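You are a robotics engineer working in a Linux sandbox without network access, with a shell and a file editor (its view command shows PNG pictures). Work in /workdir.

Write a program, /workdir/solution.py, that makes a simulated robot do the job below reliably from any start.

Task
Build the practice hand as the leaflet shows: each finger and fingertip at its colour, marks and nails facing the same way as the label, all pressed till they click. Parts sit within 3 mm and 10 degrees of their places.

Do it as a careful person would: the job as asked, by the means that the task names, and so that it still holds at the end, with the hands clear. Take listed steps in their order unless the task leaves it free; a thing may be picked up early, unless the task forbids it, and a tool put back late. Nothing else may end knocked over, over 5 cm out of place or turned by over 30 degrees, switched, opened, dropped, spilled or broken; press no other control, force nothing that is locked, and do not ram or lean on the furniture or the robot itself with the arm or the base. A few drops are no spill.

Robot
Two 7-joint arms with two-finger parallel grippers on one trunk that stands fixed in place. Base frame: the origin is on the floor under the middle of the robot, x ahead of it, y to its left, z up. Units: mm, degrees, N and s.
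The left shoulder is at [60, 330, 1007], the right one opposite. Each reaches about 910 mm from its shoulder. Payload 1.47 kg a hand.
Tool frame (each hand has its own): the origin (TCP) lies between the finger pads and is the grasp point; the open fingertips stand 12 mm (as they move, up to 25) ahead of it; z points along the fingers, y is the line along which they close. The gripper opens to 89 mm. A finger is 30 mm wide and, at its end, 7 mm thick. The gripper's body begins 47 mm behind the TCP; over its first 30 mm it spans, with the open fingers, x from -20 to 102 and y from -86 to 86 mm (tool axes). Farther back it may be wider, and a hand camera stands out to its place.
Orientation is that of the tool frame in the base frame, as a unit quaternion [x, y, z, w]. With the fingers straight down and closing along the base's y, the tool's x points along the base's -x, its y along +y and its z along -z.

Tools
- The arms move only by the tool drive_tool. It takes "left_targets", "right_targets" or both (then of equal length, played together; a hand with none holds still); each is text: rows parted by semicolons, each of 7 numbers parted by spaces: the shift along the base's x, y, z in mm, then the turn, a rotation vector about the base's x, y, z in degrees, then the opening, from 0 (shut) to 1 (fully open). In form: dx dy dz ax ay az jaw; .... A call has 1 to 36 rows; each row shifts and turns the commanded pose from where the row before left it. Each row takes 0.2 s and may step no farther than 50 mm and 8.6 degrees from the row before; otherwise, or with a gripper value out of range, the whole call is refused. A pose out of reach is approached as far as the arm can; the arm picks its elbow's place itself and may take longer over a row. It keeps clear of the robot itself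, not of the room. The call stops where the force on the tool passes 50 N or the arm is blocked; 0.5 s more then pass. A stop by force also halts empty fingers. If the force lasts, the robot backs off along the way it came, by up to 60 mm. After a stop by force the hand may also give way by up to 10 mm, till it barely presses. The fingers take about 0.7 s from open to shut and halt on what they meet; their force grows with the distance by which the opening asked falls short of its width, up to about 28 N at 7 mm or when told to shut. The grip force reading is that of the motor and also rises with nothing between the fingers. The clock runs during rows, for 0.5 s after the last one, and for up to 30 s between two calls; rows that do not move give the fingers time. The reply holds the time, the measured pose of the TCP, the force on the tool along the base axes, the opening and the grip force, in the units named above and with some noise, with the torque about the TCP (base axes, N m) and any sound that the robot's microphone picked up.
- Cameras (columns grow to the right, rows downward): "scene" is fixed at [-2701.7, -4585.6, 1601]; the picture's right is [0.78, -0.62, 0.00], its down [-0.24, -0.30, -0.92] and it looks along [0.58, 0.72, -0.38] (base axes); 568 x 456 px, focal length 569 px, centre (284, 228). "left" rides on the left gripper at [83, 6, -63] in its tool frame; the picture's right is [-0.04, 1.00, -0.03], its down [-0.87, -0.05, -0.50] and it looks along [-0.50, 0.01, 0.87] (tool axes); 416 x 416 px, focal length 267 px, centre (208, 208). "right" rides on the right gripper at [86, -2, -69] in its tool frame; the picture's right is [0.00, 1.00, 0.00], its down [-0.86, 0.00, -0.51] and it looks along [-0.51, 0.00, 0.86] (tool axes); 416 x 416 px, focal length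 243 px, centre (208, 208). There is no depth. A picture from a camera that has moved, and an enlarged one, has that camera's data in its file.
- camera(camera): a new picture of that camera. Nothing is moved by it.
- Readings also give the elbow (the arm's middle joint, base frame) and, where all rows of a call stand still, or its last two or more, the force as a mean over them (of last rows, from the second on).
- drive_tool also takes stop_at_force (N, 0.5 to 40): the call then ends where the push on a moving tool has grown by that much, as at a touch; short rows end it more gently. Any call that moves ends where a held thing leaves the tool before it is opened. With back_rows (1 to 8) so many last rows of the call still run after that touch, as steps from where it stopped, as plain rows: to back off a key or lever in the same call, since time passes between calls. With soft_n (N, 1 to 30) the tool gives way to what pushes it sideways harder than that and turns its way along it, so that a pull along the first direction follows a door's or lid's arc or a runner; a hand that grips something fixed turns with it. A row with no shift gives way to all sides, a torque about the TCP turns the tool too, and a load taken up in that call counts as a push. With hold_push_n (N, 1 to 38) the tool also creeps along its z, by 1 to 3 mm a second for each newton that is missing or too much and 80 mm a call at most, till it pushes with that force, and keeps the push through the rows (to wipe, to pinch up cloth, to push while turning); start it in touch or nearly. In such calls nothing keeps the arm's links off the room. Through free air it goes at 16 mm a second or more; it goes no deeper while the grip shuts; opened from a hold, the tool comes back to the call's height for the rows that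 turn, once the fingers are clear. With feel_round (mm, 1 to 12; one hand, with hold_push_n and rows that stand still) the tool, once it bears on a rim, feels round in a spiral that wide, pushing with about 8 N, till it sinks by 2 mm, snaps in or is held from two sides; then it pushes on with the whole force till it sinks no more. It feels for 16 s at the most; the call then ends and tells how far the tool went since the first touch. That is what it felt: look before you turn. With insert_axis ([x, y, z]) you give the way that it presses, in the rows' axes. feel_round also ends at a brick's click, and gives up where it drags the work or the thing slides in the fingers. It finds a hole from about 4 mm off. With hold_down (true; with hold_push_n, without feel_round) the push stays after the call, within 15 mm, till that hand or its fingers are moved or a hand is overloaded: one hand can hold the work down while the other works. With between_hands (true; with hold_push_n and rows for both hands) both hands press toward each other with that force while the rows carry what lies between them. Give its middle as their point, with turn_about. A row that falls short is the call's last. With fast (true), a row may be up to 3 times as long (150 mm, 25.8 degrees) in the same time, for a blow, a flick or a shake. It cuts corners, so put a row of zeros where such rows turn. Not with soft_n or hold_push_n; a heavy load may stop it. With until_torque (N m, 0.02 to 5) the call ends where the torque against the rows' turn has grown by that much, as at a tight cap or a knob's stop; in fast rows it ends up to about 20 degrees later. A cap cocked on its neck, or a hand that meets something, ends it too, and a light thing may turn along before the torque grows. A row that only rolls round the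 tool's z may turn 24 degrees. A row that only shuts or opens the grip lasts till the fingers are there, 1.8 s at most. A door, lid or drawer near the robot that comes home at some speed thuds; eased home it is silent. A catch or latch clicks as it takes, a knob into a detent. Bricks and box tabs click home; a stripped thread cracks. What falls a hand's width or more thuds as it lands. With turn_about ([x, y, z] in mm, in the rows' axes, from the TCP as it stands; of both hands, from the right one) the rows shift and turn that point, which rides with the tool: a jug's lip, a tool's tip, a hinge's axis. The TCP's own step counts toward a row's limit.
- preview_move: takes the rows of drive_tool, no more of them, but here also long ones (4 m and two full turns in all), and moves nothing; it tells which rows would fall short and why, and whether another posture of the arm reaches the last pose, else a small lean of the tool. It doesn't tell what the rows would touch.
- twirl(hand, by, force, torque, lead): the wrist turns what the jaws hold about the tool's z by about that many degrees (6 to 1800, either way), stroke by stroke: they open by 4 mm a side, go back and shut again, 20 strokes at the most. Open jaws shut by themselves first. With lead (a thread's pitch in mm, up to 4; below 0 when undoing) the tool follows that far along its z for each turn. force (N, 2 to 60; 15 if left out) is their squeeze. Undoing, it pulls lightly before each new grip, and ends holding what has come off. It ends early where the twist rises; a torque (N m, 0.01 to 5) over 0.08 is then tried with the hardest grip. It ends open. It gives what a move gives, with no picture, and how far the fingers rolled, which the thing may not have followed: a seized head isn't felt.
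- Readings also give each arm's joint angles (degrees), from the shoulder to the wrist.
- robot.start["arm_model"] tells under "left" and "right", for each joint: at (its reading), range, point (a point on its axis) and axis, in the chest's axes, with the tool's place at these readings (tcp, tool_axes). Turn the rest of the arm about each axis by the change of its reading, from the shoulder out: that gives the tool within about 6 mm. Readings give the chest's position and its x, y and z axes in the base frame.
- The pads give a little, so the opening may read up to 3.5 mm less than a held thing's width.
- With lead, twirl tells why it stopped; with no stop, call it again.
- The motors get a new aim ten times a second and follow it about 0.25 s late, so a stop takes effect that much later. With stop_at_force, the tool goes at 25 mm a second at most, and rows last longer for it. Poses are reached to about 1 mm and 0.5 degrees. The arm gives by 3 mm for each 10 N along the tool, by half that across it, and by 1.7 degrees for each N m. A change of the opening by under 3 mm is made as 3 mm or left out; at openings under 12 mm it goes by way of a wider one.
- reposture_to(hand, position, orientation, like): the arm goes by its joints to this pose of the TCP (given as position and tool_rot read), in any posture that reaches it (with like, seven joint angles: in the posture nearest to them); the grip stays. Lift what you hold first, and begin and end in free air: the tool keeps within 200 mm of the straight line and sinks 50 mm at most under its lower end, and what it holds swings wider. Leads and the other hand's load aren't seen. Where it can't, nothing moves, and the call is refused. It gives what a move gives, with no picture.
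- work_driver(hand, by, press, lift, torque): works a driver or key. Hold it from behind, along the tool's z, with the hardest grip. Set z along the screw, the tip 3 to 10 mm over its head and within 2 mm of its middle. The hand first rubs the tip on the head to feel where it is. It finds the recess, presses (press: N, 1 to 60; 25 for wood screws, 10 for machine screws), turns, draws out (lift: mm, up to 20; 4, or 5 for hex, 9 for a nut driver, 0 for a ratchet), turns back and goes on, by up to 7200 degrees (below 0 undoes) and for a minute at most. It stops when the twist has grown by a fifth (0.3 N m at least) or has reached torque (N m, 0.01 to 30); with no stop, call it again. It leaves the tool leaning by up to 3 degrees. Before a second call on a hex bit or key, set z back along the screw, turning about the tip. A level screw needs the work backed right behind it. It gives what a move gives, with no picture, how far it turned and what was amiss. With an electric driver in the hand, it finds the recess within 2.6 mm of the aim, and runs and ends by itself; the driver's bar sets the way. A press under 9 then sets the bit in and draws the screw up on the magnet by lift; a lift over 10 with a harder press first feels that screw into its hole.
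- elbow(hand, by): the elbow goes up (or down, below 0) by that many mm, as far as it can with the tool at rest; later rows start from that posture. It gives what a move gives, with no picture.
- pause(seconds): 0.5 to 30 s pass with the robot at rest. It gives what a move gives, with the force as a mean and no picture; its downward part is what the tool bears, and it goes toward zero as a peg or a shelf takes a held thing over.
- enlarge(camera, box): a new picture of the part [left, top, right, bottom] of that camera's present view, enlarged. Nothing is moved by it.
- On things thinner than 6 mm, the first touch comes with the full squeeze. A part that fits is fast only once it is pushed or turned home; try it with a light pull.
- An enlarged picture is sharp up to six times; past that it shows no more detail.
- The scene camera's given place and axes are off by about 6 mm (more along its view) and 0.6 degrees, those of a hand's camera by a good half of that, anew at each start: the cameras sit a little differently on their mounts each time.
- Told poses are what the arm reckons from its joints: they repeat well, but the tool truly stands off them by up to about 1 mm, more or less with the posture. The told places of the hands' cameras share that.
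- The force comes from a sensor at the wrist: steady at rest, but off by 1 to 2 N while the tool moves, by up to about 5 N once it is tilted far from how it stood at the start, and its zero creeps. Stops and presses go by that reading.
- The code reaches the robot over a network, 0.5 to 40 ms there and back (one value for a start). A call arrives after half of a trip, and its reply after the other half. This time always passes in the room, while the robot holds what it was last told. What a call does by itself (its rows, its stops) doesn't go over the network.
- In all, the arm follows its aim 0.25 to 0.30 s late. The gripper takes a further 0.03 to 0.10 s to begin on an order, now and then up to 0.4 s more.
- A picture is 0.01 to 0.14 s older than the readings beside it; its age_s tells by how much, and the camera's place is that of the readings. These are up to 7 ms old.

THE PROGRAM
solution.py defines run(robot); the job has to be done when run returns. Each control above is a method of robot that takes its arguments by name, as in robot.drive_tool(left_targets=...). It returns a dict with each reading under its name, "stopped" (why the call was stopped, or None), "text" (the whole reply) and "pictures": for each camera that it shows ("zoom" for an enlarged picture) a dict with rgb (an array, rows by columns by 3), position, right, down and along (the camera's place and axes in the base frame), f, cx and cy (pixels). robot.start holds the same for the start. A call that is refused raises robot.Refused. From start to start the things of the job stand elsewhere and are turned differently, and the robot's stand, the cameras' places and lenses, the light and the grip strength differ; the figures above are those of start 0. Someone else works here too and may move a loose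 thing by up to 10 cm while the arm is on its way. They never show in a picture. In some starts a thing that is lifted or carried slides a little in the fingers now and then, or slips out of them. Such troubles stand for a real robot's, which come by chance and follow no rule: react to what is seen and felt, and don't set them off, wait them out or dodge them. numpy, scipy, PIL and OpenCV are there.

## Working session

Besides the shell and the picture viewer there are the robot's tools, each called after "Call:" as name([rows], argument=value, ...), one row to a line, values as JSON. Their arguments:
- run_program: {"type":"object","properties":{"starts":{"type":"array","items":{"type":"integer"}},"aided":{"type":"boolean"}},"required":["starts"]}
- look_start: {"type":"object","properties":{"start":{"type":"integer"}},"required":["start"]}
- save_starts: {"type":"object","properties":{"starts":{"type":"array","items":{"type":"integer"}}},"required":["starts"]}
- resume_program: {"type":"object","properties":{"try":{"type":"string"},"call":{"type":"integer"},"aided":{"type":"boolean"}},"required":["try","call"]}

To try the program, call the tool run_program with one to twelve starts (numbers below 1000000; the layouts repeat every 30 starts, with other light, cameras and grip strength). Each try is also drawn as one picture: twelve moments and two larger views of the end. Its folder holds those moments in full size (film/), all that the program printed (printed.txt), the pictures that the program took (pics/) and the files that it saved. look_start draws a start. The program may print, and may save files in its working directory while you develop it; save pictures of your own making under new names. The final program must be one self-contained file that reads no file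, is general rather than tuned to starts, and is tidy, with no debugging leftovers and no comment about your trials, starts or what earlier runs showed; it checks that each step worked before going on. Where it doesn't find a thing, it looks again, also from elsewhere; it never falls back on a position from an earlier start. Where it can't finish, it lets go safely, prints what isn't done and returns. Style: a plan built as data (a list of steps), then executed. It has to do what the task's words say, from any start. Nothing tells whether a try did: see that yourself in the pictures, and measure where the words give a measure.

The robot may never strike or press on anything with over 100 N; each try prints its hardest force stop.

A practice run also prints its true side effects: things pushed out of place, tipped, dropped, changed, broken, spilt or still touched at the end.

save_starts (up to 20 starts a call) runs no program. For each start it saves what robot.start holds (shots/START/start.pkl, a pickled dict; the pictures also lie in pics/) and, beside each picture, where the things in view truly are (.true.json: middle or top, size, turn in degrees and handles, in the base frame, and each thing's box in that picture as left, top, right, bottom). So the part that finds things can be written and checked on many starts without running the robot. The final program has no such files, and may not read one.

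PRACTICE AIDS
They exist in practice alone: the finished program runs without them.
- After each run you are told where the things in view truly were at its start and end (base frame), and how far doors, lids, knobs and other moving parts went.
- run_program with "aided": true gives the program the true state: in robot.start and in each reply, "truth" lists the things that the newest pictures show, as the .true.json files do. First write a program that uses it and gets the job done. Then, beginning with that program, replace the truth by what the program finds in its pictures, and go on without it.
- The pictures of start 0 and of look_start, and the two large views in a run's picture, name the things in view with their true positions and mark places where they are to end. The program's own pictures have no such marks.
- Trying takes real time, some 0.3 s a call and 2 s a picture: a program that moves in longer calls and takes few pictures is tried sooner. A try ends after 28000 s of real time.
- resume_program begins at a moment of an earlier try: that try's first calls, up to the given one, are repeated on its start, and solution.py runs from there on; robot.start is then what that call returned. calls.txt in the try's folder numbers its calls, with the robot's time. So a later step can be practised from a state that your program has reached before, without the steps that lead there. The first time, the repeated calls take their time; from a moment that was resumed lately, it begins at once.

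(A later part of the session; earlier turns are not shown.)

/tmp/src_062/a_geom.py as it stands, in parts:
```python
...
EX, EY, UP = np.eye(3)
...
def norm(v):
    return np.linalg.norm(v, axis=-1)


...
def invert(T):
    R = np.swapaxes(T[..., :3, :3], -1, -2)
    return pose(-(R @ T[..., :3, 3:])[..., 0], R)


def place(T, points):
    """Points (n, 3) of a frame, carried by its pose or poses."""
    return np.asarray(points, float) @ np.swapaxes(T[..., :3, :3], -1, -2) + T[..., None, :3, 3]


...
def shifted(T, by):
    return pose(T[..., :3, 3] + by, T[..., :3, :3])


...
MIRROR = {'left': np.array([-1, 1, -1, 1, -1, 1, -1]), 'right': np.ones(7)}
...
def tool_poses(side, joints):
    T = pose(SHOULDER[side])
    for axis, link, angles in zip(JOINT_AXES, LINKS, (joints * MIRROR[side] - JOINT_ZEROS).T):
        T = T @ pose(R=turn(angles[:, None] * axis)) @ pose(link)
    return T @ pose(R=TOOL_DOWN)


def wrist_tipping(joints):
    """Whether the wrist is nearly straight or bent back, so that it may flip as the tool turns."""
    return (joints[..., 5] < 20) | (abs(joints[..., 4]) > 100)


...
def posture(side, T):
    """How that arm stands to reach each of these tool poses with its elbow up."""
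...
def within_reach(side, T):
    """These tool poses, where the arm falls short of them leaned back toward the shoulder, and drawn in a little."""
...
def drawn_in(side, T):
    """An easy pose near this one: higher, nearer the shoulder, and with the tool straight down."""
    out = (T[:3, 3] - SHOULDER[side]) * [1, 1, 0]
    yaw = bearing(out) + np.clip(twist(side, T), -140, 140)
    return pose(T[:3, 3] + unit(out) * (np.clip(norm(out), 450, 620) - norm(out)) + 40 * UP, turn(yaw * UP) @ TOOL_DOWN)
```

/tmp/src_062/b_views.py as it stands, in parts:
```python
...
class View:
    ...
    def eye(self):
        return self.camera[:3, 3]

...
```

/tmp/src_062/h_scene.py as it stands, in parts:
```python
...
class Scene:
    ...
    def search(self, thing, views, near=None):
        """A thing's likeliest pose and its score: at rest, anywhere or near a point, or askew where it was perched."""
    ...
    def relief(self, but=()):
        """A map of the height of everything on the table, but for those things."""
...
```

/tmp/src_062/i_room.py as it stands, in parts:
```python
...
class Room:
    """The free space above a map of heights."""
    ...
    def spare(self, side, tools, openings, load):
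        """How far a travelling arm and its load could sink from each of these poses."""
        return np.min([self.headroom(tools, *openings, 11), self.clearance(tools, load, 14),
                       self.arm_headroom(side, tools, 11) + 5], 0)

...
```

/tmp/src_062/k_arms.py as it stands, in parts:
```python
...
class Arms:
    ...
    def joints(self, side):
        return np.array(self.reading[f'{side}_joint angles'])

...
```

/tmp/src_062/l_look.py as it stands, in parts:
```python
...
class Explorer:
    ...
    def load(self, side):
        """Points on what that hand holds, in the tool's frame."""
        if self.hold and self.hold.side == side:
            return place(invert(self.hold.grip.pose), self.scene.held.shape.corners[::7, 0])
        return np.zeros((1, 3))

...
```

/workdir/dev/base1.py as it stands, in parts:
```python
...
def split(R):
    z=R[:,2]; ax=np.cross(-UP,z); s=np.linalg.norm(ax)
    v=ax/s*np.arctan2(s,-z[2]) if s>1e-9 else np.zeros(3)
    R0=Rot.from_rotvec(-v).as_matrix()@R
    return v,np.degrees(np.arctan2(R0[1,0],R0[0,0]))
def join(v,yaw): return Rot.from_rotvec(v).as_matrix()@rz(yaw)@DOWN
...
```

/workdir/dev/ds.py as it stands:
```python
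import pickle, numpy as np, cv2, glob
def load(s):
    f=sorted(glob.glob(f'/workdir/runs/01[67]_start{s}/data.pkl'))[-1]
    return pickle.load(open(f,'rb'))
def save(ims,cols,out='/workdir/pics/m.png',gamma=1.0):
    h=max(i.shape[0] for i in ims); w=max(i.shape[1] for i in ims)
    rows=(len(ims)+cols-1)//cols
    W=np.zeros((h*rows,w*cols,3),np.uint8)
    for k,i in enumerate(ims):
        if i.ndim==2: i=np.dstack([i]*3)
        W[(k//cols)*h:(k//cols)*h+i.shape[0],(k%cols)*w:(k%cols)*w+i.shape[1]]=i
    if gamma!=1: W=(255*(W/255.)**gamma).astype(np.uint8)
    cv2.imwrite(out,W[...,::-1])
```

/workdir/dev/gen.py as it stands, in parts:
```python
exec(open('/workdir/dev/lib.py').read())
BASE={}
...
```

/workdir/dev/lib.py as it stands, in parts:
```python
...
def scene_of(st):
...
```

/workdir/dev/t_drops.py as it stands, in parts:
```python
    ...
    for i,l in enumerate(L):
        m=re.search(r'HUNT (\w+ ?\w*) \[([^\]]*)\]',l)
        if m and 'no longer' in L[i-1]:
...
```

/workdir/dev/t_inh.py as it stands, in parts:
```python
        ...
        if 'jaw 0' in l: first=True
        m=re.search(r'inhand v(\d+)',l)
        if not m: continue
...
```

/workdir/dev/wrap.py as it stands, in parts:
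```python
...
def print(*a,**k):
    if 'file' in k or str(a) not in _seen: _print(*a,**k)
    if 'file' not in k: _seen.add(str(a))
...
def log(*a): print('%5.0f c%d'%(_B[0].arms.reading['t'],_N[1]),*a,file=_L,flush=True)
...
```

```bash
cd /workdir && export OMP_NUM_THREADS=1; cat > dev/t_drops2.py <<'E'
import re,glob,numpy as np,pickle
from collections import Counter,defaultdict
TN={'palm':'plastic palm','red finger':'plastic thumb','yellow finger':'plastic index finger','teal finger':'plastic long finger','purple finger':'plastic ring finger','pink finger':'plastic little finger',**{c+' tip':c+' fingertip' for c in 'red yellow teal pink purple'.split()}}
rows=[]; carries=defaultdict(list); nr=0
for d in sorted(glob.glob('runs/0[4-9]*')):
    try: L=open(d+'/log.txt').read().splitlines(); TR={int(l.split()[0]):l for l in open(d+'/trace.txt')}; tab=pickle.load(open(d+'/s_palm.pkl','rb'))['table']
    except: continue
    nr+=1
    pos=lambda c: np.array(eval(re.findall(r'\[[^\]]*\]',TR[c])[0]))
    for i,l in enumerate(L):
        if 'PART' in l: part=l.split('PART ')[1]
        m=re.search(r'c(\d+)\s+next (\w+)',l)
        if m:
            c=int(m[1]); j=i+1
            while j<len(L) and not re.search('see|inhand|SETBACK',L[j]): j+=1
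            if j>=len(L): continue
            e=int(re.search(r'c(\d+)',L[j])[1]); unw=any('REPOSTURE' in x for x in L[i:j])
            P=[pos(k) for k in range(c,e+1) if k in TR]
            if not P: continue
            top=max(p[2] for p in P)-tab; dt=float(L[j].split()[0])-float(l.split()[0])
            drop='no longer' in L[j]
            carries[m[2],unw].append((drop,top,dt))
            if drop: rows.append((round(top),d[5:],part,m[2],'UNW' if unw else '',dt,'LOST' if not any('DONE '+part in x for x in L) else ''))
print(nr,'runs')
for k,v in sorted(carries.items()):
    v=np.array(v); print(k,'per run %.1f'%(len(v)/nr),'drops',int(v[:,0].sum()),'rate %.3f'%v[:,0].mean(),'top',np.percentile(v[:,1],[10,50,90]).round(),'dt %.1f'%v[:,2].mean())
for r in sorted(rows): print(*r)
E
python3 dev/t_drops2.py; sed -n 110,223p src/a_geom.py
```

```text
64 runs
('None', False) per run 0.1 drops 0 rate 0.000 top [ 90.  95. 156.] dt 24.3
('home', False) per run 10.0 drops 12 rate 0.019 top [198. 267. 288.] dt 6.1
('home', True) per run 0.8 drops 3 rate 0.059 top [247. 288. 373.] dt 10.4
('palm', False) per run 0.1 drops 0 rate 0.000 top [236. 239. 252.] dt 8.2
('palm', True) per run 0.0 drops 0 rate 0.000 top [238. 238. 270.] dt 12.0
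('rack', False) per run 1.9 drops 2 rate 0.016 top [118. 124. 147.] dt 6.8
('rack', True) per run 0.5 drops 2 rate 0.069 top [188. 270. 376.] dt 10.5
('spot', False) per run 5.8 drops 6 rate 0.016 top [ 68.  74. 111.] dt 7.1
('spot', True) per run 1.5 drops 4 rate 0.042 top [114. 267. 387.] dt 11.8
('stand', False) per run 0.9 drops 2 rate 0.034 top [ 83.  85. 111.] dt 5.9
('stand', True) per run 0.1 drops 0 rate 0.000 top [128. 173. 605.] dt 12.8
('start', False) per run 0.0 drops 0 rate 0.000 top [192. 192. 192.] dt 8.0
69 056_start142 yellow finger spot  5.0 
77 040_start135 yellow tip spot  7.0 
79 050_start85 pink finger spot  5.0 
82 056_start111 purple tip spot  3.0 
83 056_start111 palm stand  2.0 
83 058_start202 palm stand  4.0 
94 049_start58 yellow finger rack  6.0 
96 049_start59 pink tip spot UNW 15.0 LOST
101 062_start153 red finger rack  4.0 
102 050_start85 purple tip home  2.0 
110 062_start154 pink tip spot UNW 3.0 LOST
112 056_start115 yellow finger spot  2.0 
139 062_start155 red tip home  2.0 
148 050_start85 red finger home  2.0 
172 049_start59 red finger home  3.0 
180 058_start143 red tip home  3.0 
183 058_start202 purple finger home  2.0 
188 056_start112 purple tip home  5.0 LOST
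207 050_start85 purple tip home  4.0 
213 050_start86 pink finger home  4.0 
216 062_start157 red finger home  3.0 
218 040_start133 yellow tip home  5.0 
240 050_start82 pink finger home  4.0 LOST
258 062_start157 purple tip spot  4.0 LOST
266 058_start143 purple tip spot UNW 6.0 
266 062_start155 red tip spot UNW 7.0 
267 058_start145 pink finger rack UNW 7.0 LOST
276 056_start117 pink tip home UNW 9.0 LOST
287 062_start159 purple tip home UNW 7.0 
289 050_start86 teal tip home UNW 10.0 
326 062_start153 red finger rack UNW 12.0 
# ---------------------------------------------------------------- the arms

SIDES = ('left', 'right')
OTHER = {'left': 'right', 'right': 'left'}
SHOULDER = {'left': np.array([60.0, 330, 1007]), 'right': np.array([60.0, -330, 1007])}
MIRROR = {'left': np.array([-1, 1, -1, 1, -1, 1, -1]), 'right': np.ones(7)}
UPPER_ARM, UPPER_BEND = np.hypot(52.5, 293), np.arctan2(52.5, 293)
FOREARM, FORE_BEND = np.hypot(77.5, 342.5), np.arctan2(77.5, 342.5)
STRAIGHT_ELBOW = np.degrees(UPPER_BEND + FORE_BEND)
TOOL_LENGTH, WRIST_OFFSET = 247, 76
JOINT_AXES, JOINT_ZEROS = (UP, EY, UP, EY, -UP, EY, -UP), (0, 0, 0, 180, 0, 0, 0)
LINKS = (0, 0, 0), (0, 0, 0), (52.5, 0, 293), (77.5, 0, 0), (0, 0, -342.5), (WRIST_OFFSET, 0, 0), (0, 0, -TOOL_LENGTH)
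# Near the wrist, the forearm bulges away from the trunk.
FOREARM_CORE = np.vstack([lattice([0], [0], range(-240, 1, 60)), [(48, 0, 0), (48, 0, -60), (28, 0, -120)]])
FULL_OPENING = 89


def tool_poses(side, joints):
    T = pose(SHOULDER[side])
    for axis, link, angles in zip(JOINT_AXES, LINKS, (joints * MIRROR[side] - JOINT_ZEROS).T):
        T = T @ pose(R=turn(angles[:, None] * axis)) @ pose(link)
    return T @ pose(R=TOOL_DOWN)


def wrist_tipping(joints):
    """Whether the wrist is nearly straight or bent back, so that it may flip as the tool turns."""
    return (joints[..., 5] < 20) | (abs(joints[..., 4]) > 100)


@dataclass
class Posture:
    """Elbow-up postures for a stack of tool poses. The forearm is given as points along its core."""
    joints: np.ndarray
    spare: np.ndarray
    twist: np.ndarray
    forearm: np.ndarray

    def ease(self, grace=0):
        """How far each posture is from a stretched arm, a folded one or the last joint's end; below 0 is out."""
        return grace + np.min([self.spare - 2 + 6 * grace, 2 * (160 - abs(self.twist)), 3 * (160 - self.joints[:, 3])], 0)


def posture(side, T):
    """How that arm stands to reach each of these tool poses with its elbow up."""
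    T = T.reshape(-1, 4, 4)
    x, z = T[:, :3, 0], T[:, :3, 2]
    flange = T[:, :3, 3] - TOOL_LENGTH * z - SHOULDER[side]
    fore = unit(flange * [1, 1, 0]) - 0.3 * UP
    for _ in range(6):
        outward = unit(fore - z * np.sum(fore * z, 1)[:, None])
        wrist = flange - WRIST_OFFSET * outward
        span = np.clip(norm(wrist), 120, UPPER_ARM + FOREARM - 0.01)
        lean = np.arctan2(norm(wrist[:, :2]), wrist[:, 2])
        upper = lean - UPPER_BEND - np.arccos((UPPER_ARM**2 + span**2 - FOREARM**2) / (2 * UPPER_ARM * span))
        lower = lean + FORE_BEND + np.arccos((FOREARM**2 + span**2 - UPPER_ARM**2) / (2 * FOREARM * span))
        radial = unit(wrist * [1, 1, 0])
        fore = radial * np.sin(lower)[:, None] + UP * np.cos(lower)[:, None]

    def angle(a, b, about):
        return np.arctan2(np.sum(np.cross(a, b) * about, 1), np.sum(a * b, 1))

    joints = np.stack([np.arctan2(wrist[:, 1], wrist[:, 0]), upper, 0 * upper, lower - upper,
                       angle(np.cross(UP, radial), np.cross(outward, z), fore),
                       np.arccos(np.clip(np.sum(fore * z, 1), -1, 1)), angle(outward, x, z)], 1)
    forearm = pose(wrist + SHOULDER[side], axes(fore, np.cross(outward, z) * np.sign(SHOULDER[side][1])))
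    return Posture(np.degrees(joints) * MIRROR[side], UPPER_ARM + FOREARM - norm(wrist), twist(side, T),
                   place(forearm, FOREARM_CORE))


def lean_and_yaw(T):
    """A tool's turn as a yaw about the vertical, followed by a lean from pointing straight down."""
    axis = np.cross(-UP, T[..., :3, 2])
    lean = unit(axis) * np.degrees(np.arctan2(norm(axis), -T[..., 2, 2]))[..., None]
    return lean, bearing((turn(-lean) @ T[..., :3, :3])[..., 0])


def twist(side, T):
    """The tool's yaw against the arm that reaches out to it."""
    return (lean_and_yaw(T)[1] - bearing(T[..., :3, 3] - SHOULDER[side]) + 180) % 360 - 180


def glide(side, A, B, step):
    """Tool poses along the straight line from A to B, rolling the way that the last joint allows."""
    ends = np.array([A, B])
    lean, yaw = lean_and_yaw(ends)[0], twist(side, ends) + bearing(ends[:, :3, 3] - SHOULDER[side])
    ends = np.column_stack([ends[:, :3, 3], lean, yaw])
    change = ends[1] - ends[0]
    count = np.ceil(max(1, norm(change[:3]) / step, (norm(change[3:6]) + abs(change[6])) / 8.2))
    way = ends[0] + np.arange(1, count + 1)[:, None] / count * change
    return within_reach(side, pose(way[:, :3], turn(way[:, 3:6]) @ turn(way[:, 6:] * UP) @ TOOL_DOWN))


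def reach_to(points):
    """How far out from the nearer shoulder these points lie."""
    return np.min([norm((points - shoulder)[..., :2]) for shoulder in SHOULDER.values()], 0)


def within_reach(side, T):
    """These tool poses, where the arm falls short of them leaned back toward the shoulder, and drawn in a little."""
    for _ in range(20):
        lack = np.maximum(2 - posture(side, T).spare, 0).reshape(*T.shape[:-2], 1)
        if lack.max() < 0.05:
            break
        inward = lack * unit(SHOULDER[side] - point(T, -TOOL_LENGTH * UP))
        lean = np.degrees(0.9 * np.cross(inward, T[..., :3, 2]) / TOOL_LENGTH)
        T = pose(T[..., :3, 3] + inward * [0.1, 0.1, 0], turn(lean) @ T[..., :3, :3])
    return T


def drawn_in(side, T):
    """An easy pose near this one: higher, nearer the shoulder, and with the tool straight down."""
    out = (T[:3, 3] - SHOULDER[side]) * [1, 1, 0]
    yaw = bearing(out) + np.clip(twist(side, T), -140, 140)
    return pose(T[:3, 3] + unit(out) * (np.clip(norm(out), 450, 620) - norm(out)) + 40 * UP, turn(yaw * UP) @ TOOL_DOWN)
```

```bash
cd /workdir && export OMP_NUM_THREADS=1; cat > dev/t_unw.py <<'E'
exec(open('/workdir/dev/lib.py').read())
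import re
rows=[]
for d in sorted(glob.glob('runs/05[68]*')+glob.glob('runs/06[2-9]*')):
    try: L=open(d+'/log.txt').read().splitlines(); TR={int(l.split()[0]):l for l in open(d+'/trace.txt')}; tab=pickle.load(open(d+'/s_palm.pkl','rb'))['table']
    except: continue
    get=lambda c,k: np.array(re.findall(r'\[([^\]]*)\]',TR[c])[k].replace(',',' ').split(),float)
    for i,l in enumerate(L):
        if 'PART' in l: part=l.split('PART ')[1]
        if ' grip ' in l and 'lean' in l: g=' '.join(l.split()[5:9])
        m=re.search(r'c(\d+)\s+next (\w+)',l)
        if m and 'REPOSTURE' in L[i+1]:
            c=int(m[1]); side=TR[c].split()[2]; j=get(c,1); T=tool_poses(side,j[None])[0]; u=posture(side,T).joints[0]
            k=i+1
            while 'REPOSTURE' in L[k+1]: k+=1
            e=int(re.search(r'c(\d+)',L[k])[1])
            rows.append((bool(wrist_tipping(j)),int(abs(u-j).max()),d[14:],part,g,'->',m[2],' '.join(l.split()[-6:-2]),(j*MIRROR[side]).astype(int),'top %.0f'%(get(e,0)[2]-tab)))
for r in sorted(rows,key=lambda r:r[:2])[::2]: print(*r)
print(len(rows))
E
python3 dev/t_unw.py
```

```text
False 26 159 palm lean 37 twist -141 -> stand lean 60 twist -106 [-16   4  26 142  81  20  64] top 122
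False 46 143 red finger lean 1 twist -16 -> home lean 2 twist -16 [ 24  29 -46  83  21  77   4] top 289
False 46 155 red tip lean 53 twist 79 -> spot lean 36 twist -103 [ -82   54   46   91   22   53 -110] top 266
False 47 145 pink finger lean 53 twist 73 -> rack lean 38 twist -85 [ -71   43   47  111   35   44 -119] top 267
False 47 154 pink tip lean 0 twist -111 -> spot lean 2 twist 2 [-13  28  47 113 -27  50 130] top 110
False 50 111 pink finger lean 53 twist 53 -> rack lean 37 twist 134 [-41  58  50  92  24  25 -95] top 266
False 51 151 red finger lean 9 twist 2 -> spot lean 5 twist -55 [ -5  45 -51  92  47  66 -31] top 193
False 54 157 teal tip lean 59 twist 48 -> spot lean 31 twist 78 [ -50   40   54  122   75   23 -138] top 185
False 57 202 yellow tip lean 59 twist 69 -> spot lean 29 twist -82 [ -77   50   57  114   32   40 -118] top 366
False 58 119 red finger lean 0 twist -102 -> home lean 1 twist -117 [ 56  49 -58  89  44  67  78] top 216
False 60 161 pink finger lean 61 twist -54 -> home lean 31 twist -85 [ 61  52 -60 119 -51  21 127] top 365
False 62 141 red tip lean 61 twist 68 -> spot lean 31 twist 135 [ -81   59   62  114   20   35 -110] top 185
False 117 155 yellow tip lean 60 twist -57 -> spot lean 31 twist 116 [-79 -33 114 140 -66  32 141] top 380
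False 147 159 pink tip lean 60 twist 47 -> spot lean 30 twist -45 [  92  -75 -122   73    6   23  -83] top 673
False 164 155 red finger lean 10 twist 146 -> home lean 10 twist 65 [ 126  -72 -128   36  -57   78 -130] top 677
True 4 162 red tip lean 62 twist -21 -> spot lean 28 twist -52 [ -22   22    4  129 -139   38  158] top 369
True 12 119 yellow tip lean 63 twist 22 -> spot lean 28 twist -93 [  19   17  -12  136  138   42 -157] top 110
True 14 119 pink tip lean 54 twist 36 -> spot lean 36 twist -129 [   1   20   14  127  104   32 -141] top 110
True 17 115 purple tip lean 61 twist 40 -> spot lean 30 twist 115 [ -27    9   17  150  108   50 -158] top 104
True 24 119 teal tip lean 59 twist 45 -> home lean 31 twist 124 [ -28   23  -24  128  102   55 -142] top 111
True 27 146 yellow tip lean 58 twist 24 -> spot lean 31 twist 83 [ -26   21   27  130  133   28 -162] top 105
True 28 116 pink tip lean 59 twist 25 -> home lean 31 twist 58 [ -28   22   28  130  132   29 -162] top 188
True 34 153 yellow finger lean 32 twist 30 -> rack lean 45 twist -124 [-13  35  28 106  10  16 -47] top 198
True 34 162 pink tip lean 60 twist -30 -> spot lean 30 twist 117 [  10   28  -34  123 -121   27  159] top 372
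True 36 142 yellow tip lean 61 twist -9 -> spot lean 29 twist -78 [  30   21  -35  131  170   30 -150] top 108
True 37 162 palm lean 42 twist -10 -> stand lean 51 twist -152 [  -5   15   10  128 -129    8  132] top 122
True 39 149 pink finger lean 60 twist 47 -> rack lean 31 twist 104 [ -40   70  -39   59  108   66 -108] top 366
True 45 154 red tip lean 61 twist 62 -> spot lean 30 twist 105 [ -15   55  -45   89  103   85 -127] top 265
True 49 160 pink tip lean 54 twist -40 -> home lean 37 twist -110 [ -19   19   49  135 -105   51  136] top 193
True 52 118 yellow finger lean 45 twist 39 -> rack lean 45 twist 151 [ -63   28   52  126   72   13 -118] top 188
True 54 162 purple tip lean 60 twist 42 -> spot lean 32 twist -80 [ -90   48   54  111   73   14 -133] top 191
True 63 140 red finger lean 53 twist -11 -> rack lean 38 twist -114 [  52   50  -21   82  133    5 -105] top 191
True 68 143 purple tip lean 53 twist -37 -> spot lean 38 twist 59 [ 60  54 -57 110 -22   2  83] top 266
True 74 149 yellow finger lean 46 twist 46 -> rack lean 45 twist -85 [-24  44  56 122  15  -2 -80] top 132
True 81 151 pink tip lean 53 twist -34 -> spot lean 36 twist -120 [ -2  57 -56 108 -14  -2  75] top 366
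True 91 111 red tip lean 62 twist -56 -> spot lean 30 twist 137 [ 77  71 -70 124   5  16  88] top 364
True 95 157 red finger lean 51 twist 49 -> rack lean 37 twist -115 [-22  65  63 107 -16  15 -64] top 114
True 106 147 pink tip lean 59 twist -53 -> home lean 32 twist -145 [-65 -60 105 141 -11  11  97] top 372
True 119 158 teal tip lean 60 twist 31 -> home lean 31 twist 103 [  82  -66 -114  127    3  -19  -76] top 106
True 124 155 red tip lean 60 twist -34 -> spot lean 29 twist -113 [-83 -67 109 115 -44 -11 114] top 366
True 133 117 red tip lean 53 twist 36 -> spot lean 37 twist -93 [  75  -71 -120   96  -44    7  -30] top 112
True 134 151 purple tip lean 59 twist -16 -> spot lean 29 twist -133 [ 61  70 -73 152 -15 -52  80] top 364
True 153 172 yellow tip lean 61 twist -8 -> spot lean 30 twist -97 [-66  73  73 138  21 -65 -65] top 106
True 167 178 yellow tip lean 60 twist 9 -> home lean 30 twist 109 [-19  37  27 138  -9 -48 -17] top 111
True 169 178 teal tip lean 59 twist 5 -> spot lean 29 twist -89 [ -8  39  17 126  -3 -42 -11] top 279
True 202 143 purple tip lean 59 twist -3 -> spot lean 29 twist -87 [-28  37  37 143  16 -57 -25] top 272
92
```

```bash
cd /workdir && export OMP_NUM_THREADS=1; python3 - <<'E'
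import pickle
d=pickle.load(open('/workdir/shots/10/start.pkl','rb'))
for s in ('left','right'):
    m=d['arm_model'][s]
    js=m['joints'] if 'joints' in m else m
    print([j['range'] for j in js] if isinstance(js,list) else m.keys())
E
cat > dev/mk_unw.py <<'E'
exec(open('/workdir/dev/lib.py').read())
import re
cases=[]
for d in sorted(glob.glob('runs/05[68]*')+glob.glob('runs/06[2-9]*')):
    try: L=open(d+'/log.txt').read().splitlines(); TR={int(l.split()[0]):l for l in open(d+'/trace.txt')}
    except: continue
    get=lambda c,k: np.array(re.findall(r'\[([^\]]*)\]',TR[c])[k].replace(',',' ').split(),float)
    for i,l in enumerate(L):
        m=re.search(r'inhand v(\d+)',l)
        if m: v=int(m[1])
        m=re.search(r'c(\d+)\s+next (\w+)',l)
        if m and 'REPOSTURE' in L[i+1]:
            c=int(m[1]); side=TR[c].split()[2]; k=i+1
            while 'REPOSTURE' in L[k+1]: k+=1
            e=int(re.search(r'c(\d+)',L[k])[1])
            cases.append((f'/workdir/{d}/v{v:03d}.pkl',side,get(c,1),max(get(q,0)[2] for q in range(c,e+1))))
pickle.dump(cases,open('/workdir/dev/unw.pkl','wb')); print(len(cases))
E
python3 dev/mk_unw.py; grep -h REFUSED runs/05[68]*/log.txt runs/062*/log.txt | cut -c1-260 | head -5;  grep -h REFUSED runs/05[68]*/log.txt runs/062*/log.txt | wc -l; grep -h "did not get there" runs/05[68]*/log.txt runs/062*/log.txt | wc -l
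```

```text
dict_keys(['at', 'range', 'point', 'axis', 'slides', 'tcp', 'tool_axes'])
dict_keys(['at', 'range', 'point', 'axis', 'slides', 'tcp', 'tool_axes'])
92
  640 c248    REFUSED reposture_to it found no way there; nothing moved [-44.  16.  65.  71.  24.  62.  -0.]
  982 c418    REFUSED reposture_to it found no way there; nothing moved [-46.  -2.  87.  76.  17.  57.  70.]
  676 c288    REFUSED reposture_to it found no way there; nothing moved [-43.  10.  64.  59.  28.  71. 135.]
  693 c295    REFUSED reposture_to it found no way there; nothing moved [-68.   6.  62.  55.  24.  95.  57.]
  693 c295    REFUSED reposture_to it found no way there; nothing moved [-67.  15.  62.  46.  24.  86.  56.]
6
0
```

```bash
cd /workdir && export OMP_NUM_THREADS=1; python3 - <<'E'
import pickle
d=pickle.load(open('/workdir/shots/10/start.pkl','rb'))
for s in ('left','right'): print(d['arm_model'][s]['range'])
E
cat > /tmp/t_u.py <<'E'
exec(open('/workdir/dev/lib.py').read())
cases=pickle.load(open('/workdir/dev/unw.pkl','rb'))
RANGE=np.array(pickle.load(open('/workdir/shots/10/start.pkl','rb'))['arm_model']['right']['range'])
def held_to(side,joints,heights):
    for _ in range(4):
        z=tool_poses(side,(joints[:,None]+np.eye(8,7)).reshape(-1,7))[:,2,3].reshape(-1,8)
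        slope=z[:,:7]-z[:,7:]
        joints=joints+slope*((heights-z[:,7])/np.sum(slope**2,1))[:,None]
    return joints
def held3(side,joints,P):
    for _ in range(4):
        p=tool_poses(side,(joints[:,None]+np.eye(8,7)).reshape(-1,7))[:,:3,3].reshape(-1,8,3)
        joints=joints+((P-p[:,7])[:,None]@np.linalg.pinv(p[:,:7]-p[:,7:]))[:,0]
    return joints
out=[]
for f,side,joints,top in cases[::2]:
    st=pickle.load(open(f,'rb'))['state']; S=scene_of(st); room=Room(S.relief()); load=place(invert(st['hold'][1]),S.held.shape.corners[::7,0]); op=[st['hold'][2]]*2
    T=tool_poses(side,joints[None])[0]; share=np.linspace(0,1,25)[1:,None]; res=[]
    for mode in range(3):
        best=None
        for up in (0,30,60,100,160,260):
            E=within_reach(side,shifted(drawn_in(side,T),up*UP)); end=posture(side,E).joints[0]
            for bow in ((0,-15,15,-30,30) if mode==0 else (0,)):
                way=joints+share*(end-joints)+np.sin(np.pi*share)*bow*np.eye(7)[1]
                P=T[:3,3]+share*(E-T)[:3,3]; P[:,2]=T[2,3]+np.minimum(4*share[:,0],1)*(E-T)[2,3]
                if mode==1: way=held_to(side,way,P[:,2])
                if mode==2: way=held3(side,way,P)
                tools=tool_poses(side,way); sp=room.spare(side,tools,op,load)
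                r=(tools[:,2,3].max()-S.table,norm(np.diff(tools[:,:3,3],axis=0)).sum(),abs(np.diff(way,axis=0)).max(1).sum(),np.minimum(way*MIRROR[side]-RANGE[:,0],RANGE[:,1]-way*MIRROR[side]).min(),np.degrees(np.arccos(-tools[:,2,2].max())))
                if sp[2:].min()>10 and (best is None or r<best): best=r
        res+=list(best or [999]*5)
    out.append([top-S.table]+res); print(np.array(out[-1]).astype(int),int(room.spare(side,T[None],op,load)[0]))
print(np.percentile(out,[25,50,75,90],axis=0).astype(int))
E
python3 /tmp/t_u.py
```

```text
[[-175.0, 175.0], [-116.0, 118.0], [-175.0, 175.0], [-3.0, 181.0], [-175.0, 175.0], [-95.0, 178.0], [-175.0, 175.0]]
[[-175.0, 175.0], [-116.0, 118.0], [-175.0, 175.0], [-3.0, 181.0], [-175.0, 175.0], [-95.0, 178.0], [-175.0, 175.0]]
[270 209 292  99  64  53 139 283  89  64  54 109 130  87  65  52] 25
[363 999 999 999 999 999 102 216  85  49  59 102  33  94  50  58] 34
[ 622  641 1100  146   50   54  143  837  176   48   35  169  534  308   46   67] 13
[264 158 151  64  55  57 107 103  64  55  58 107  33  66  55  58] 37
[262 107 121 113  21  60 107 100 113  21  60 107  43 113  21  60] 40
[193 435 619 132  18  70 999 999 999 999 999 361 250 135  18  74] -61
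[224 226 184  58  72   7 150  63  59  71   8 150  33  59  72   8] 26
[491 167 224 104  49  56 107 130 104  49  57 107  48 104  49  57] 37
[188 111 107  75  55  45 111 127  75  56  46 111  33  75  54  45] 40
[378 330 468  70  60  44 144 141  65  61  45 144  62  67  59  44] -11
[193 107 124  97  37  56 167 180  97  37  58 107  33  97  37  57] 32
[110 111 116  99  38  53 111 127  99  38  53 111  33 100  38  53] 25
[115 121  95  71  50  44 121 115  71  51  45 121  33  71  50  44] 37
[108 106 247 162  12  61 106 249 162  12  62 106  33 162  12  60] 29
[380 128 131  71  56  58 116 188  77  55  60 116  37  85  56  59] 25
[329 301 485 126  39  62 110 240 128  31  57 110  52 187  38  57] 34
[264 119 113  71  59  54 111 144  74  58  56 111  33  79  59  55] 42
[289 363 144  44  53   2 263  44  44  80   3 263  33  44  80   2] 4
[365 252 241  52  62  52 211 233  55  61  53 211 176  60  62  53] 42
[272 190 249 106  39  58 111 180 107  40  58 111  33 108  35  58] 37
[220 279 367 132  18  64 365 504 132  18  81 265 166 134  18  67] -37
[386 191 259  99  52  56 129 189 103  53  57  99  33 100  49  55] -58
[371 196 314 112  40  55 113 216 107  32  56 113  34 147  34  57] 37
[217 133  66  45  73   4 133  51  45  73   3 133  33  45  73   2] 26
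[191 135 145  98  37  57 205 230  98  37  60 105  33  98  37  57] 31
[283 275 389 131  28  70 175 304 131  28  67 215 167 133  28  66] 34
[278 212 204 113  57  56 112 146  99  57  58 112  50  99  53  57] 23
[121 113 109  83  56  58 113 121  83  56  58 113  38  83  56  58] 20
[116 133 109  67  63  56 137 158  70  63  58 107  33  74  63  58] 34
[366 171 198  59  63  50 105 143  59  62  51 105  86  61  63  50] 36
[287 161 205 104  31  59 109 178 104  32  60 109  33 106  28  59] 36
[198 123  67  44  75  30 123  93  44  76  31 123  68  43  75  30] 35
[245 162 286 105  33  50 115 138 100  29  51 115  33 115  32  51] 38
[109 108  56  45  45   3 138 101  45  45   7 108  33  45  45   4] 35
[ 676  722 1402  159   35   56  133 1112  219   35   50  158  351  280   35   56] 25
[265 142 125  47  64  50 112  69  48  65  51 112  33  49  66  50] 39
[121 131 131  62  56  47 107 134  66  55  49 107  62  70  56  48] 22
[192 111 191  85  66  52 111 212  85  67  53 111 112  86  68  52] 36
[461 448 679 128  55  66 172 412 130  44  60 212 221 212  51  61] 44
[122 122  99  77  35  37 122 116  77  35  37 122  33  77  35  37] 36
[ 673  677 1273  146   49   74  109  817  176   41   60  269  616  264   42   66] 43
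[266 240 233  83  41  58 360 391  87  41  66 200 116  84  41  59] 33
[367 141 124  65  66  49 109 108  65  65  50 109  33  69  66  50] 39
[130 133 201 123  48  45 121 194 123  48  45 121  33 123  47  43] 28
[368 111 116  69  62  53 111 125  69  62  53 111  50  69  62  53] 40
[371 113 153 123  21  60 113 158 123  21  61 113  33 123  21  60] 37
[[192 121 121  67  37  49 111 122  67  37  49 109  33  69  36  50]
 [266 159 195  98  51  55 115 158  88  50  56 112  33  91  50  56]
 [367 249 290 120  61  58 142 232 111  61  59 141  82 121  61  59]
 [424 442 649 139  66  65 208 458 147  69  61 214 199 175  67  63]]
```

```bash
cd /workdir; ls; wc -l src/*.py; diff -rq src /tmp/src_062; cat src/l_look.py
```

```text
dev
log.txt
pics
runs
shots
solution.py
src
start0
trace.txt
   223 src/a_geom.py
    62 src/b_views.py
    92 src/c_shapes.py
   114 src/c_things.py
    79 src/d_render.py
   137 src/e_fit.py
    89 src/f_calib.py
   143 src/g_find.py
   264 src/h_scene.py
    81 src/i_room.py
   332 src/j_plan.py
   114 src/k_arms.py
   206 src/l_look.py
   424 src/m_build.py
  2360 total


# ---------------------------------------------------------------- getting about and looking

MOST_KNOCKS = 3
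# The usual height of a table, to aim the first looks at. They measure the true one.
ROUGH_TABLE = 760
PARKED = {side: pose((330, 420 * np.sign(SHOULDER[side][1]), 1120), TOOL_DOWN) for side in SIDES}
# Views over all that the arms reach: x and y looked at, distance, bearing and tilt of the look, yaw of the tool.
LOOKOUTS = {'left': [(660, 40, 440, -45, 18, 45), (620, 200, 440, -100, 12, -95),
                     (680, 330, 450, 60, 20, 0), (660, 400, 440, 0, 10, 70)],
            'right': [(660, -300, 350, 60, 18, 0), (680, -130, 350, -60, 18, 75),
                      (660, -20, 350, 45, 18, -60), (640, -220, 350, 0, 5, -30)]}


@dataclass
class Hold:
    """A part in a hand, how far it may have slid across its axis, and how often it has failed to go in."""
    side: str
    grip: Grip
    slack: float = 1
    misses: int = 0


def around(centre, radius):
    return centre + radius * unit(lattice(*[(-1, 0, 1)] * 3))


class Explorer:
    """Moves one arm at a time clear of everything, and keeps the scene up to date."""

    def __init__(self, robot):
        self.arms = Arms(robot)
        self.scene = self.hold = self.busy = self.goal = None
        self.white = {}

    def survey(self):
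        """Looks over the table with both cameras, corrects their seats, and maps what is there."""
        arms, views = self.arms, []
        for side in SIDES:
            arms.jaw[side] = FULL_OPENING
            arms.shift(side, (PARKED[side] - arms.tool(side))[2, 3] * UP, 40)
            arms.reposture(side, PARKED[side], posture(side, PARKED[side]).joints[0])
            arms.slide(side, PARKED[side], 40)
        for side in SIDES:
            own = []
            for x, y, *look in LOOKOUTS[side]:
                arms.slide(side, within_reach(side, arms.aimed(side, np.array([x, y, ROUGH_TABLE]), *look)), 40)
                own.append(arms.picture(side))
            arms.slide(side, PARKED[side], 40)
            self.white[side] = table_colour(own, ROUGH_TABLE)
            views += [classified(view, self.white[side], ROUGH_TABLE) for view in own]
        arms.correction, table = calibrate(views, ROUGH_TABLE)
        self.scene = Scene(table)
        self.scene.take_in(views)

    def load(self, side):
        """Points on what that hand holds, in the tool's frame."""
        if self.hold and self.hold.side == side:
            return place(invert(self.hold.grip.pose), self.scene.held.shape.corners[::7, 0])
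        return np.zeros((1, 3))

    def bulk(self, side, opening=None):
        """The openings between which the hand moves if it is to take on that one, and its load."""
        now = self.arms.opening(side)
        return sorted([now, now if opening is None else opening]), self.load(side)

    def past_edge(self, tools):
        """How far a held part would be, at each of these poses, beyond where the table catches it if it slips."""
        return bool(self.hold) * np.maximum(40 - self.scene.inland[cells(tools[:, :3, 3])], 0)

    def travel(self, side, goal, opening=None, room=None):
        """Takes the tool over everything to that pose, once the other arm is out of the way. The pads move only up there."""
        arms, room = self.arms, room or Room(self.scene.relief())
        if self.busy == OTHER[side]:
            self.travel(self.busy, PARKED[self.busy], room=room)
        self.busy = side
        self.goal = goal = within_reach(side, goal)
        if np.any(np.greater(apart(arms.tool(side), goal), (90, 15))):
            self.unwind(room)
        start, (openings, load) = arms.tool(side), self.bulk(side, opening)
        way, stopped = [start], None
        if norm((goal - start)[:2, 3]) > 10 or apart(start, goal)[1] > 10 or np.ptp(openings) > 3:
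            stops = [start, goal], [start, drawn_in(side, start), drawn_in(side, goal), goal]
            ways = [room.way(side, poses, openings, load) for poses in stops]
            way = max(ways, key=lambda way: min(posture(side, way).ease().min(), -3))
        over_start, over_goal = (shifted(end, (over - end)[2, 3] * UP) for end, over in ((start, way[0]), (goal, way[-1])))
        if over_start[2, 3] > start[2, 3] + 2:
            stopped = arms.slide(side, over_start, 20, still=0)
        if not stopped:
            if np.ptp(openings) > 3:
                arms.set_jaw(side, opening)
            across = [T for A, B in pairwise([way[0], *way]) for T in glide(side, A, B, 30)]
            stopped = arms.drive(side, [*across, way[-1], *glide(side, over_goal, goal, 10)])
        if arms.knocks > MOST_KNOCKS:
            raise Lost('the arm keeps meeting things that the cameras did not show')
        self.check_hold()
        if stopped or max(apart(arms.tool(side), goal)) > 12:
            raise Setback(f'the {side} arm did not get there ({stopped})')

    def unwind(self, room):
        """Where the busy arm is wound up: raises it till there is a clear way into its usual posture, and takes it there."""
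        arms, side = self.arms, self.busy
        if not arms.wound_up(side):
            return
        lack = 30 - room.spare(side, arms.tool(side)[None], *self.bulk(side))[0]
        for _ in range(4):
            if lack > 5:
                arms.shift(side, lack * UP, 15)
            way, spare = self.unwinding(room)
            if spare > 0:
                break
            lack = min(25 - spare, 60)
        legs = np.array([leg[-1] for leg in np.array_split(way, abs(way[-1] - arms.joints(side)).max() // 50 + 1)])
        for T, leg in zip(tool_poses(side, legs), legs):
            if not arms.reposture(side, T, leg):
                break

    def unwinding(self, room):
        """The joint angles along the clearest of some ways into the usual posture, and the least room to spare on it."""
        arms, side = self.arms, self.busy
        share, joints = np.linspace(0, 1, 25)[1:, None], arms.joints(side)
        raised = shifted(drawn_in(side, arms.tool(side)), lattice([0], [0], (0, 80, 160, 260)))
        ways = [joints + share * (end - joints) + np.sin(np.pi * share) * bow * np.eye(7)[1]
                for bow, end in product((0, -15, 15, -30, 30), posture(side, within_reach(side, raised)).joints)]
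        tracks = [tool_poses(side, way) for way in ways]
        spares = np.minimum([room.spare(side, tools, *self.bulk(side)) for tools in tracks], 20)
        best = np.sum(spares - [self.past_edge(tools) / 10 for tools in tracks], 1).argmax()
        return ways[best], spares[best].min()

    def check_hold(self):
        if self.hold and self.arms.opening(self.hold.side) < self.hold.grip.width - 6:
            raise Setback(f'the {self.scene.held.name} is no longer in the grip')

    def look(self, side, points):
        view = classified(self.arms.picture(side, points), self.white[side], self.scene.table)
        if self.hold:
            view.load = [replace(self.scene.held, pose=view.tool @ invert(self.hold.grip.pose))]
        return view

    def look_around(self, centre, radius, count, tilt=27):
        """Views of a place from several sides."""
        side = min(SIDES, key=lambda side: norm(centre - SHOULDER[side]) - 60 * (side == self.busy))
        if self.hold:
            side = self.hold.side
        azimuth, yaw, distance = lattice(range(0, 360, 20), range(0, 360, 20), (280, 360, 440)).T
        tools, room = self.arms.aimed(side, centre, distance[:, None], azimuth, tilt, yaw), Room(self.scene.relief())
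        eyes = point(tools, self.arms.mount[side][:3, 3])
        sights = eyes[:, None] + (centre - eyes)[:, None] * np.linspace(0, 0.6, 25)[:, None]
        clear = np.min([posture(side, tools).ease(), room.headroom(tools, FULL_OPENING, FULL_OPENING, 11) - 25,
                        room.arm_headroom(side, tools), room.clearance(tools, self.load(side), 14) - 20], 0)
        if clear.max() < -15:
            raise Setback('there is no room to look there')
        cost = 10 * np.maximum(-np.minimum(clear, room.above(sights, 14)), 0) + np.where(clear < -15, np.inf, 0)
        cost += 5 * self.past_edge(tools)
        cost, views = cost + norm(lean_and_yaw(tools)[0]) + distance / 3 + RANDOM.uniform(0, 8, len(tools)), []
        for _ in range(count):
            k = np.argmin(cost + abs(twist(side, tools) - twist(side, self.arms.tool(side))) / 5)
            self.travel(side, tools[k], None if self.hold else FULL_OPENING, room)
            views.append(self.look(side, around(centre, radius)))
            cost += 2 * np.maximum(100 - abs((azimuth - azimuth[k] + 180) % 360 - 180), 0)
        return views

    def review(self, centre):
        """Looks afresh at all that lies around a point."""
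        scene, views = self.scene, self.look_around(centre, 170, 4)
        for thing in scene.known():
            if (thing.flat or not thing.fitted) and norm((thing.middle - centre)[:2]) < (170 if thing.flat else 90):
                scene.locate(scene.whole(thing), views, thing.middle)
        for view in views:
            scene.carve(view)

    def look_for(self, thing, centre):
        spot = np.append(centre[:2], self.scene.table)
        return self.scene.locate(thing, self.look_around(spot, 110 + thing.shape.radius, 3), spot)

    def hunt(self, thing, centre):
        """Looks for a thing around a point, once more after a look at its neighbours, and then all over the table."""
        scene, centre = self.scene, np.append(centre[:2], self.scene.table)
        spots = zone_grid(150, scene.table).reshape(-1, 3)
        spots = sorted(spots[scene.at_hand(spots)], key=lambda spot: norm(spot - centre))
        for count, spot in enumerate([centre, centre, *spots]):
            with suppress(Setback):
                if count == 1:
                    self.review(centre)
                if self.look_for(thing, spot):
                    return
        raise Lost(f'the {thing.name} is nowhere to be seen')

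    def find_parts(self):
        """Finds the big things that the survey missed, and then the small parts from close by."""
        scene = self.scene
        rack = scene.things['rack']
        for thing in rack, scene.things['stand'], scene.things['palm']:
            if thing.pose is None:
                self.hunt(thing, np.append(ZONE.mean(0), scene.table))
        views = [view for x in (-105, 105) for view in self.look_around(point(rack.pose, (x, 0, 0)), 155, 3)]
        parts = [thing for thing in scene.things.values() if thing.round]
        for part in parts + parts:
            scene.find(part, views)
        scene.confirm(rack, views)
        for part in parts:
            if part.pose is None:
                with suppress(Lost):
                    self.hunt(part, rack.middle)
        scene.trace_brushes()
```

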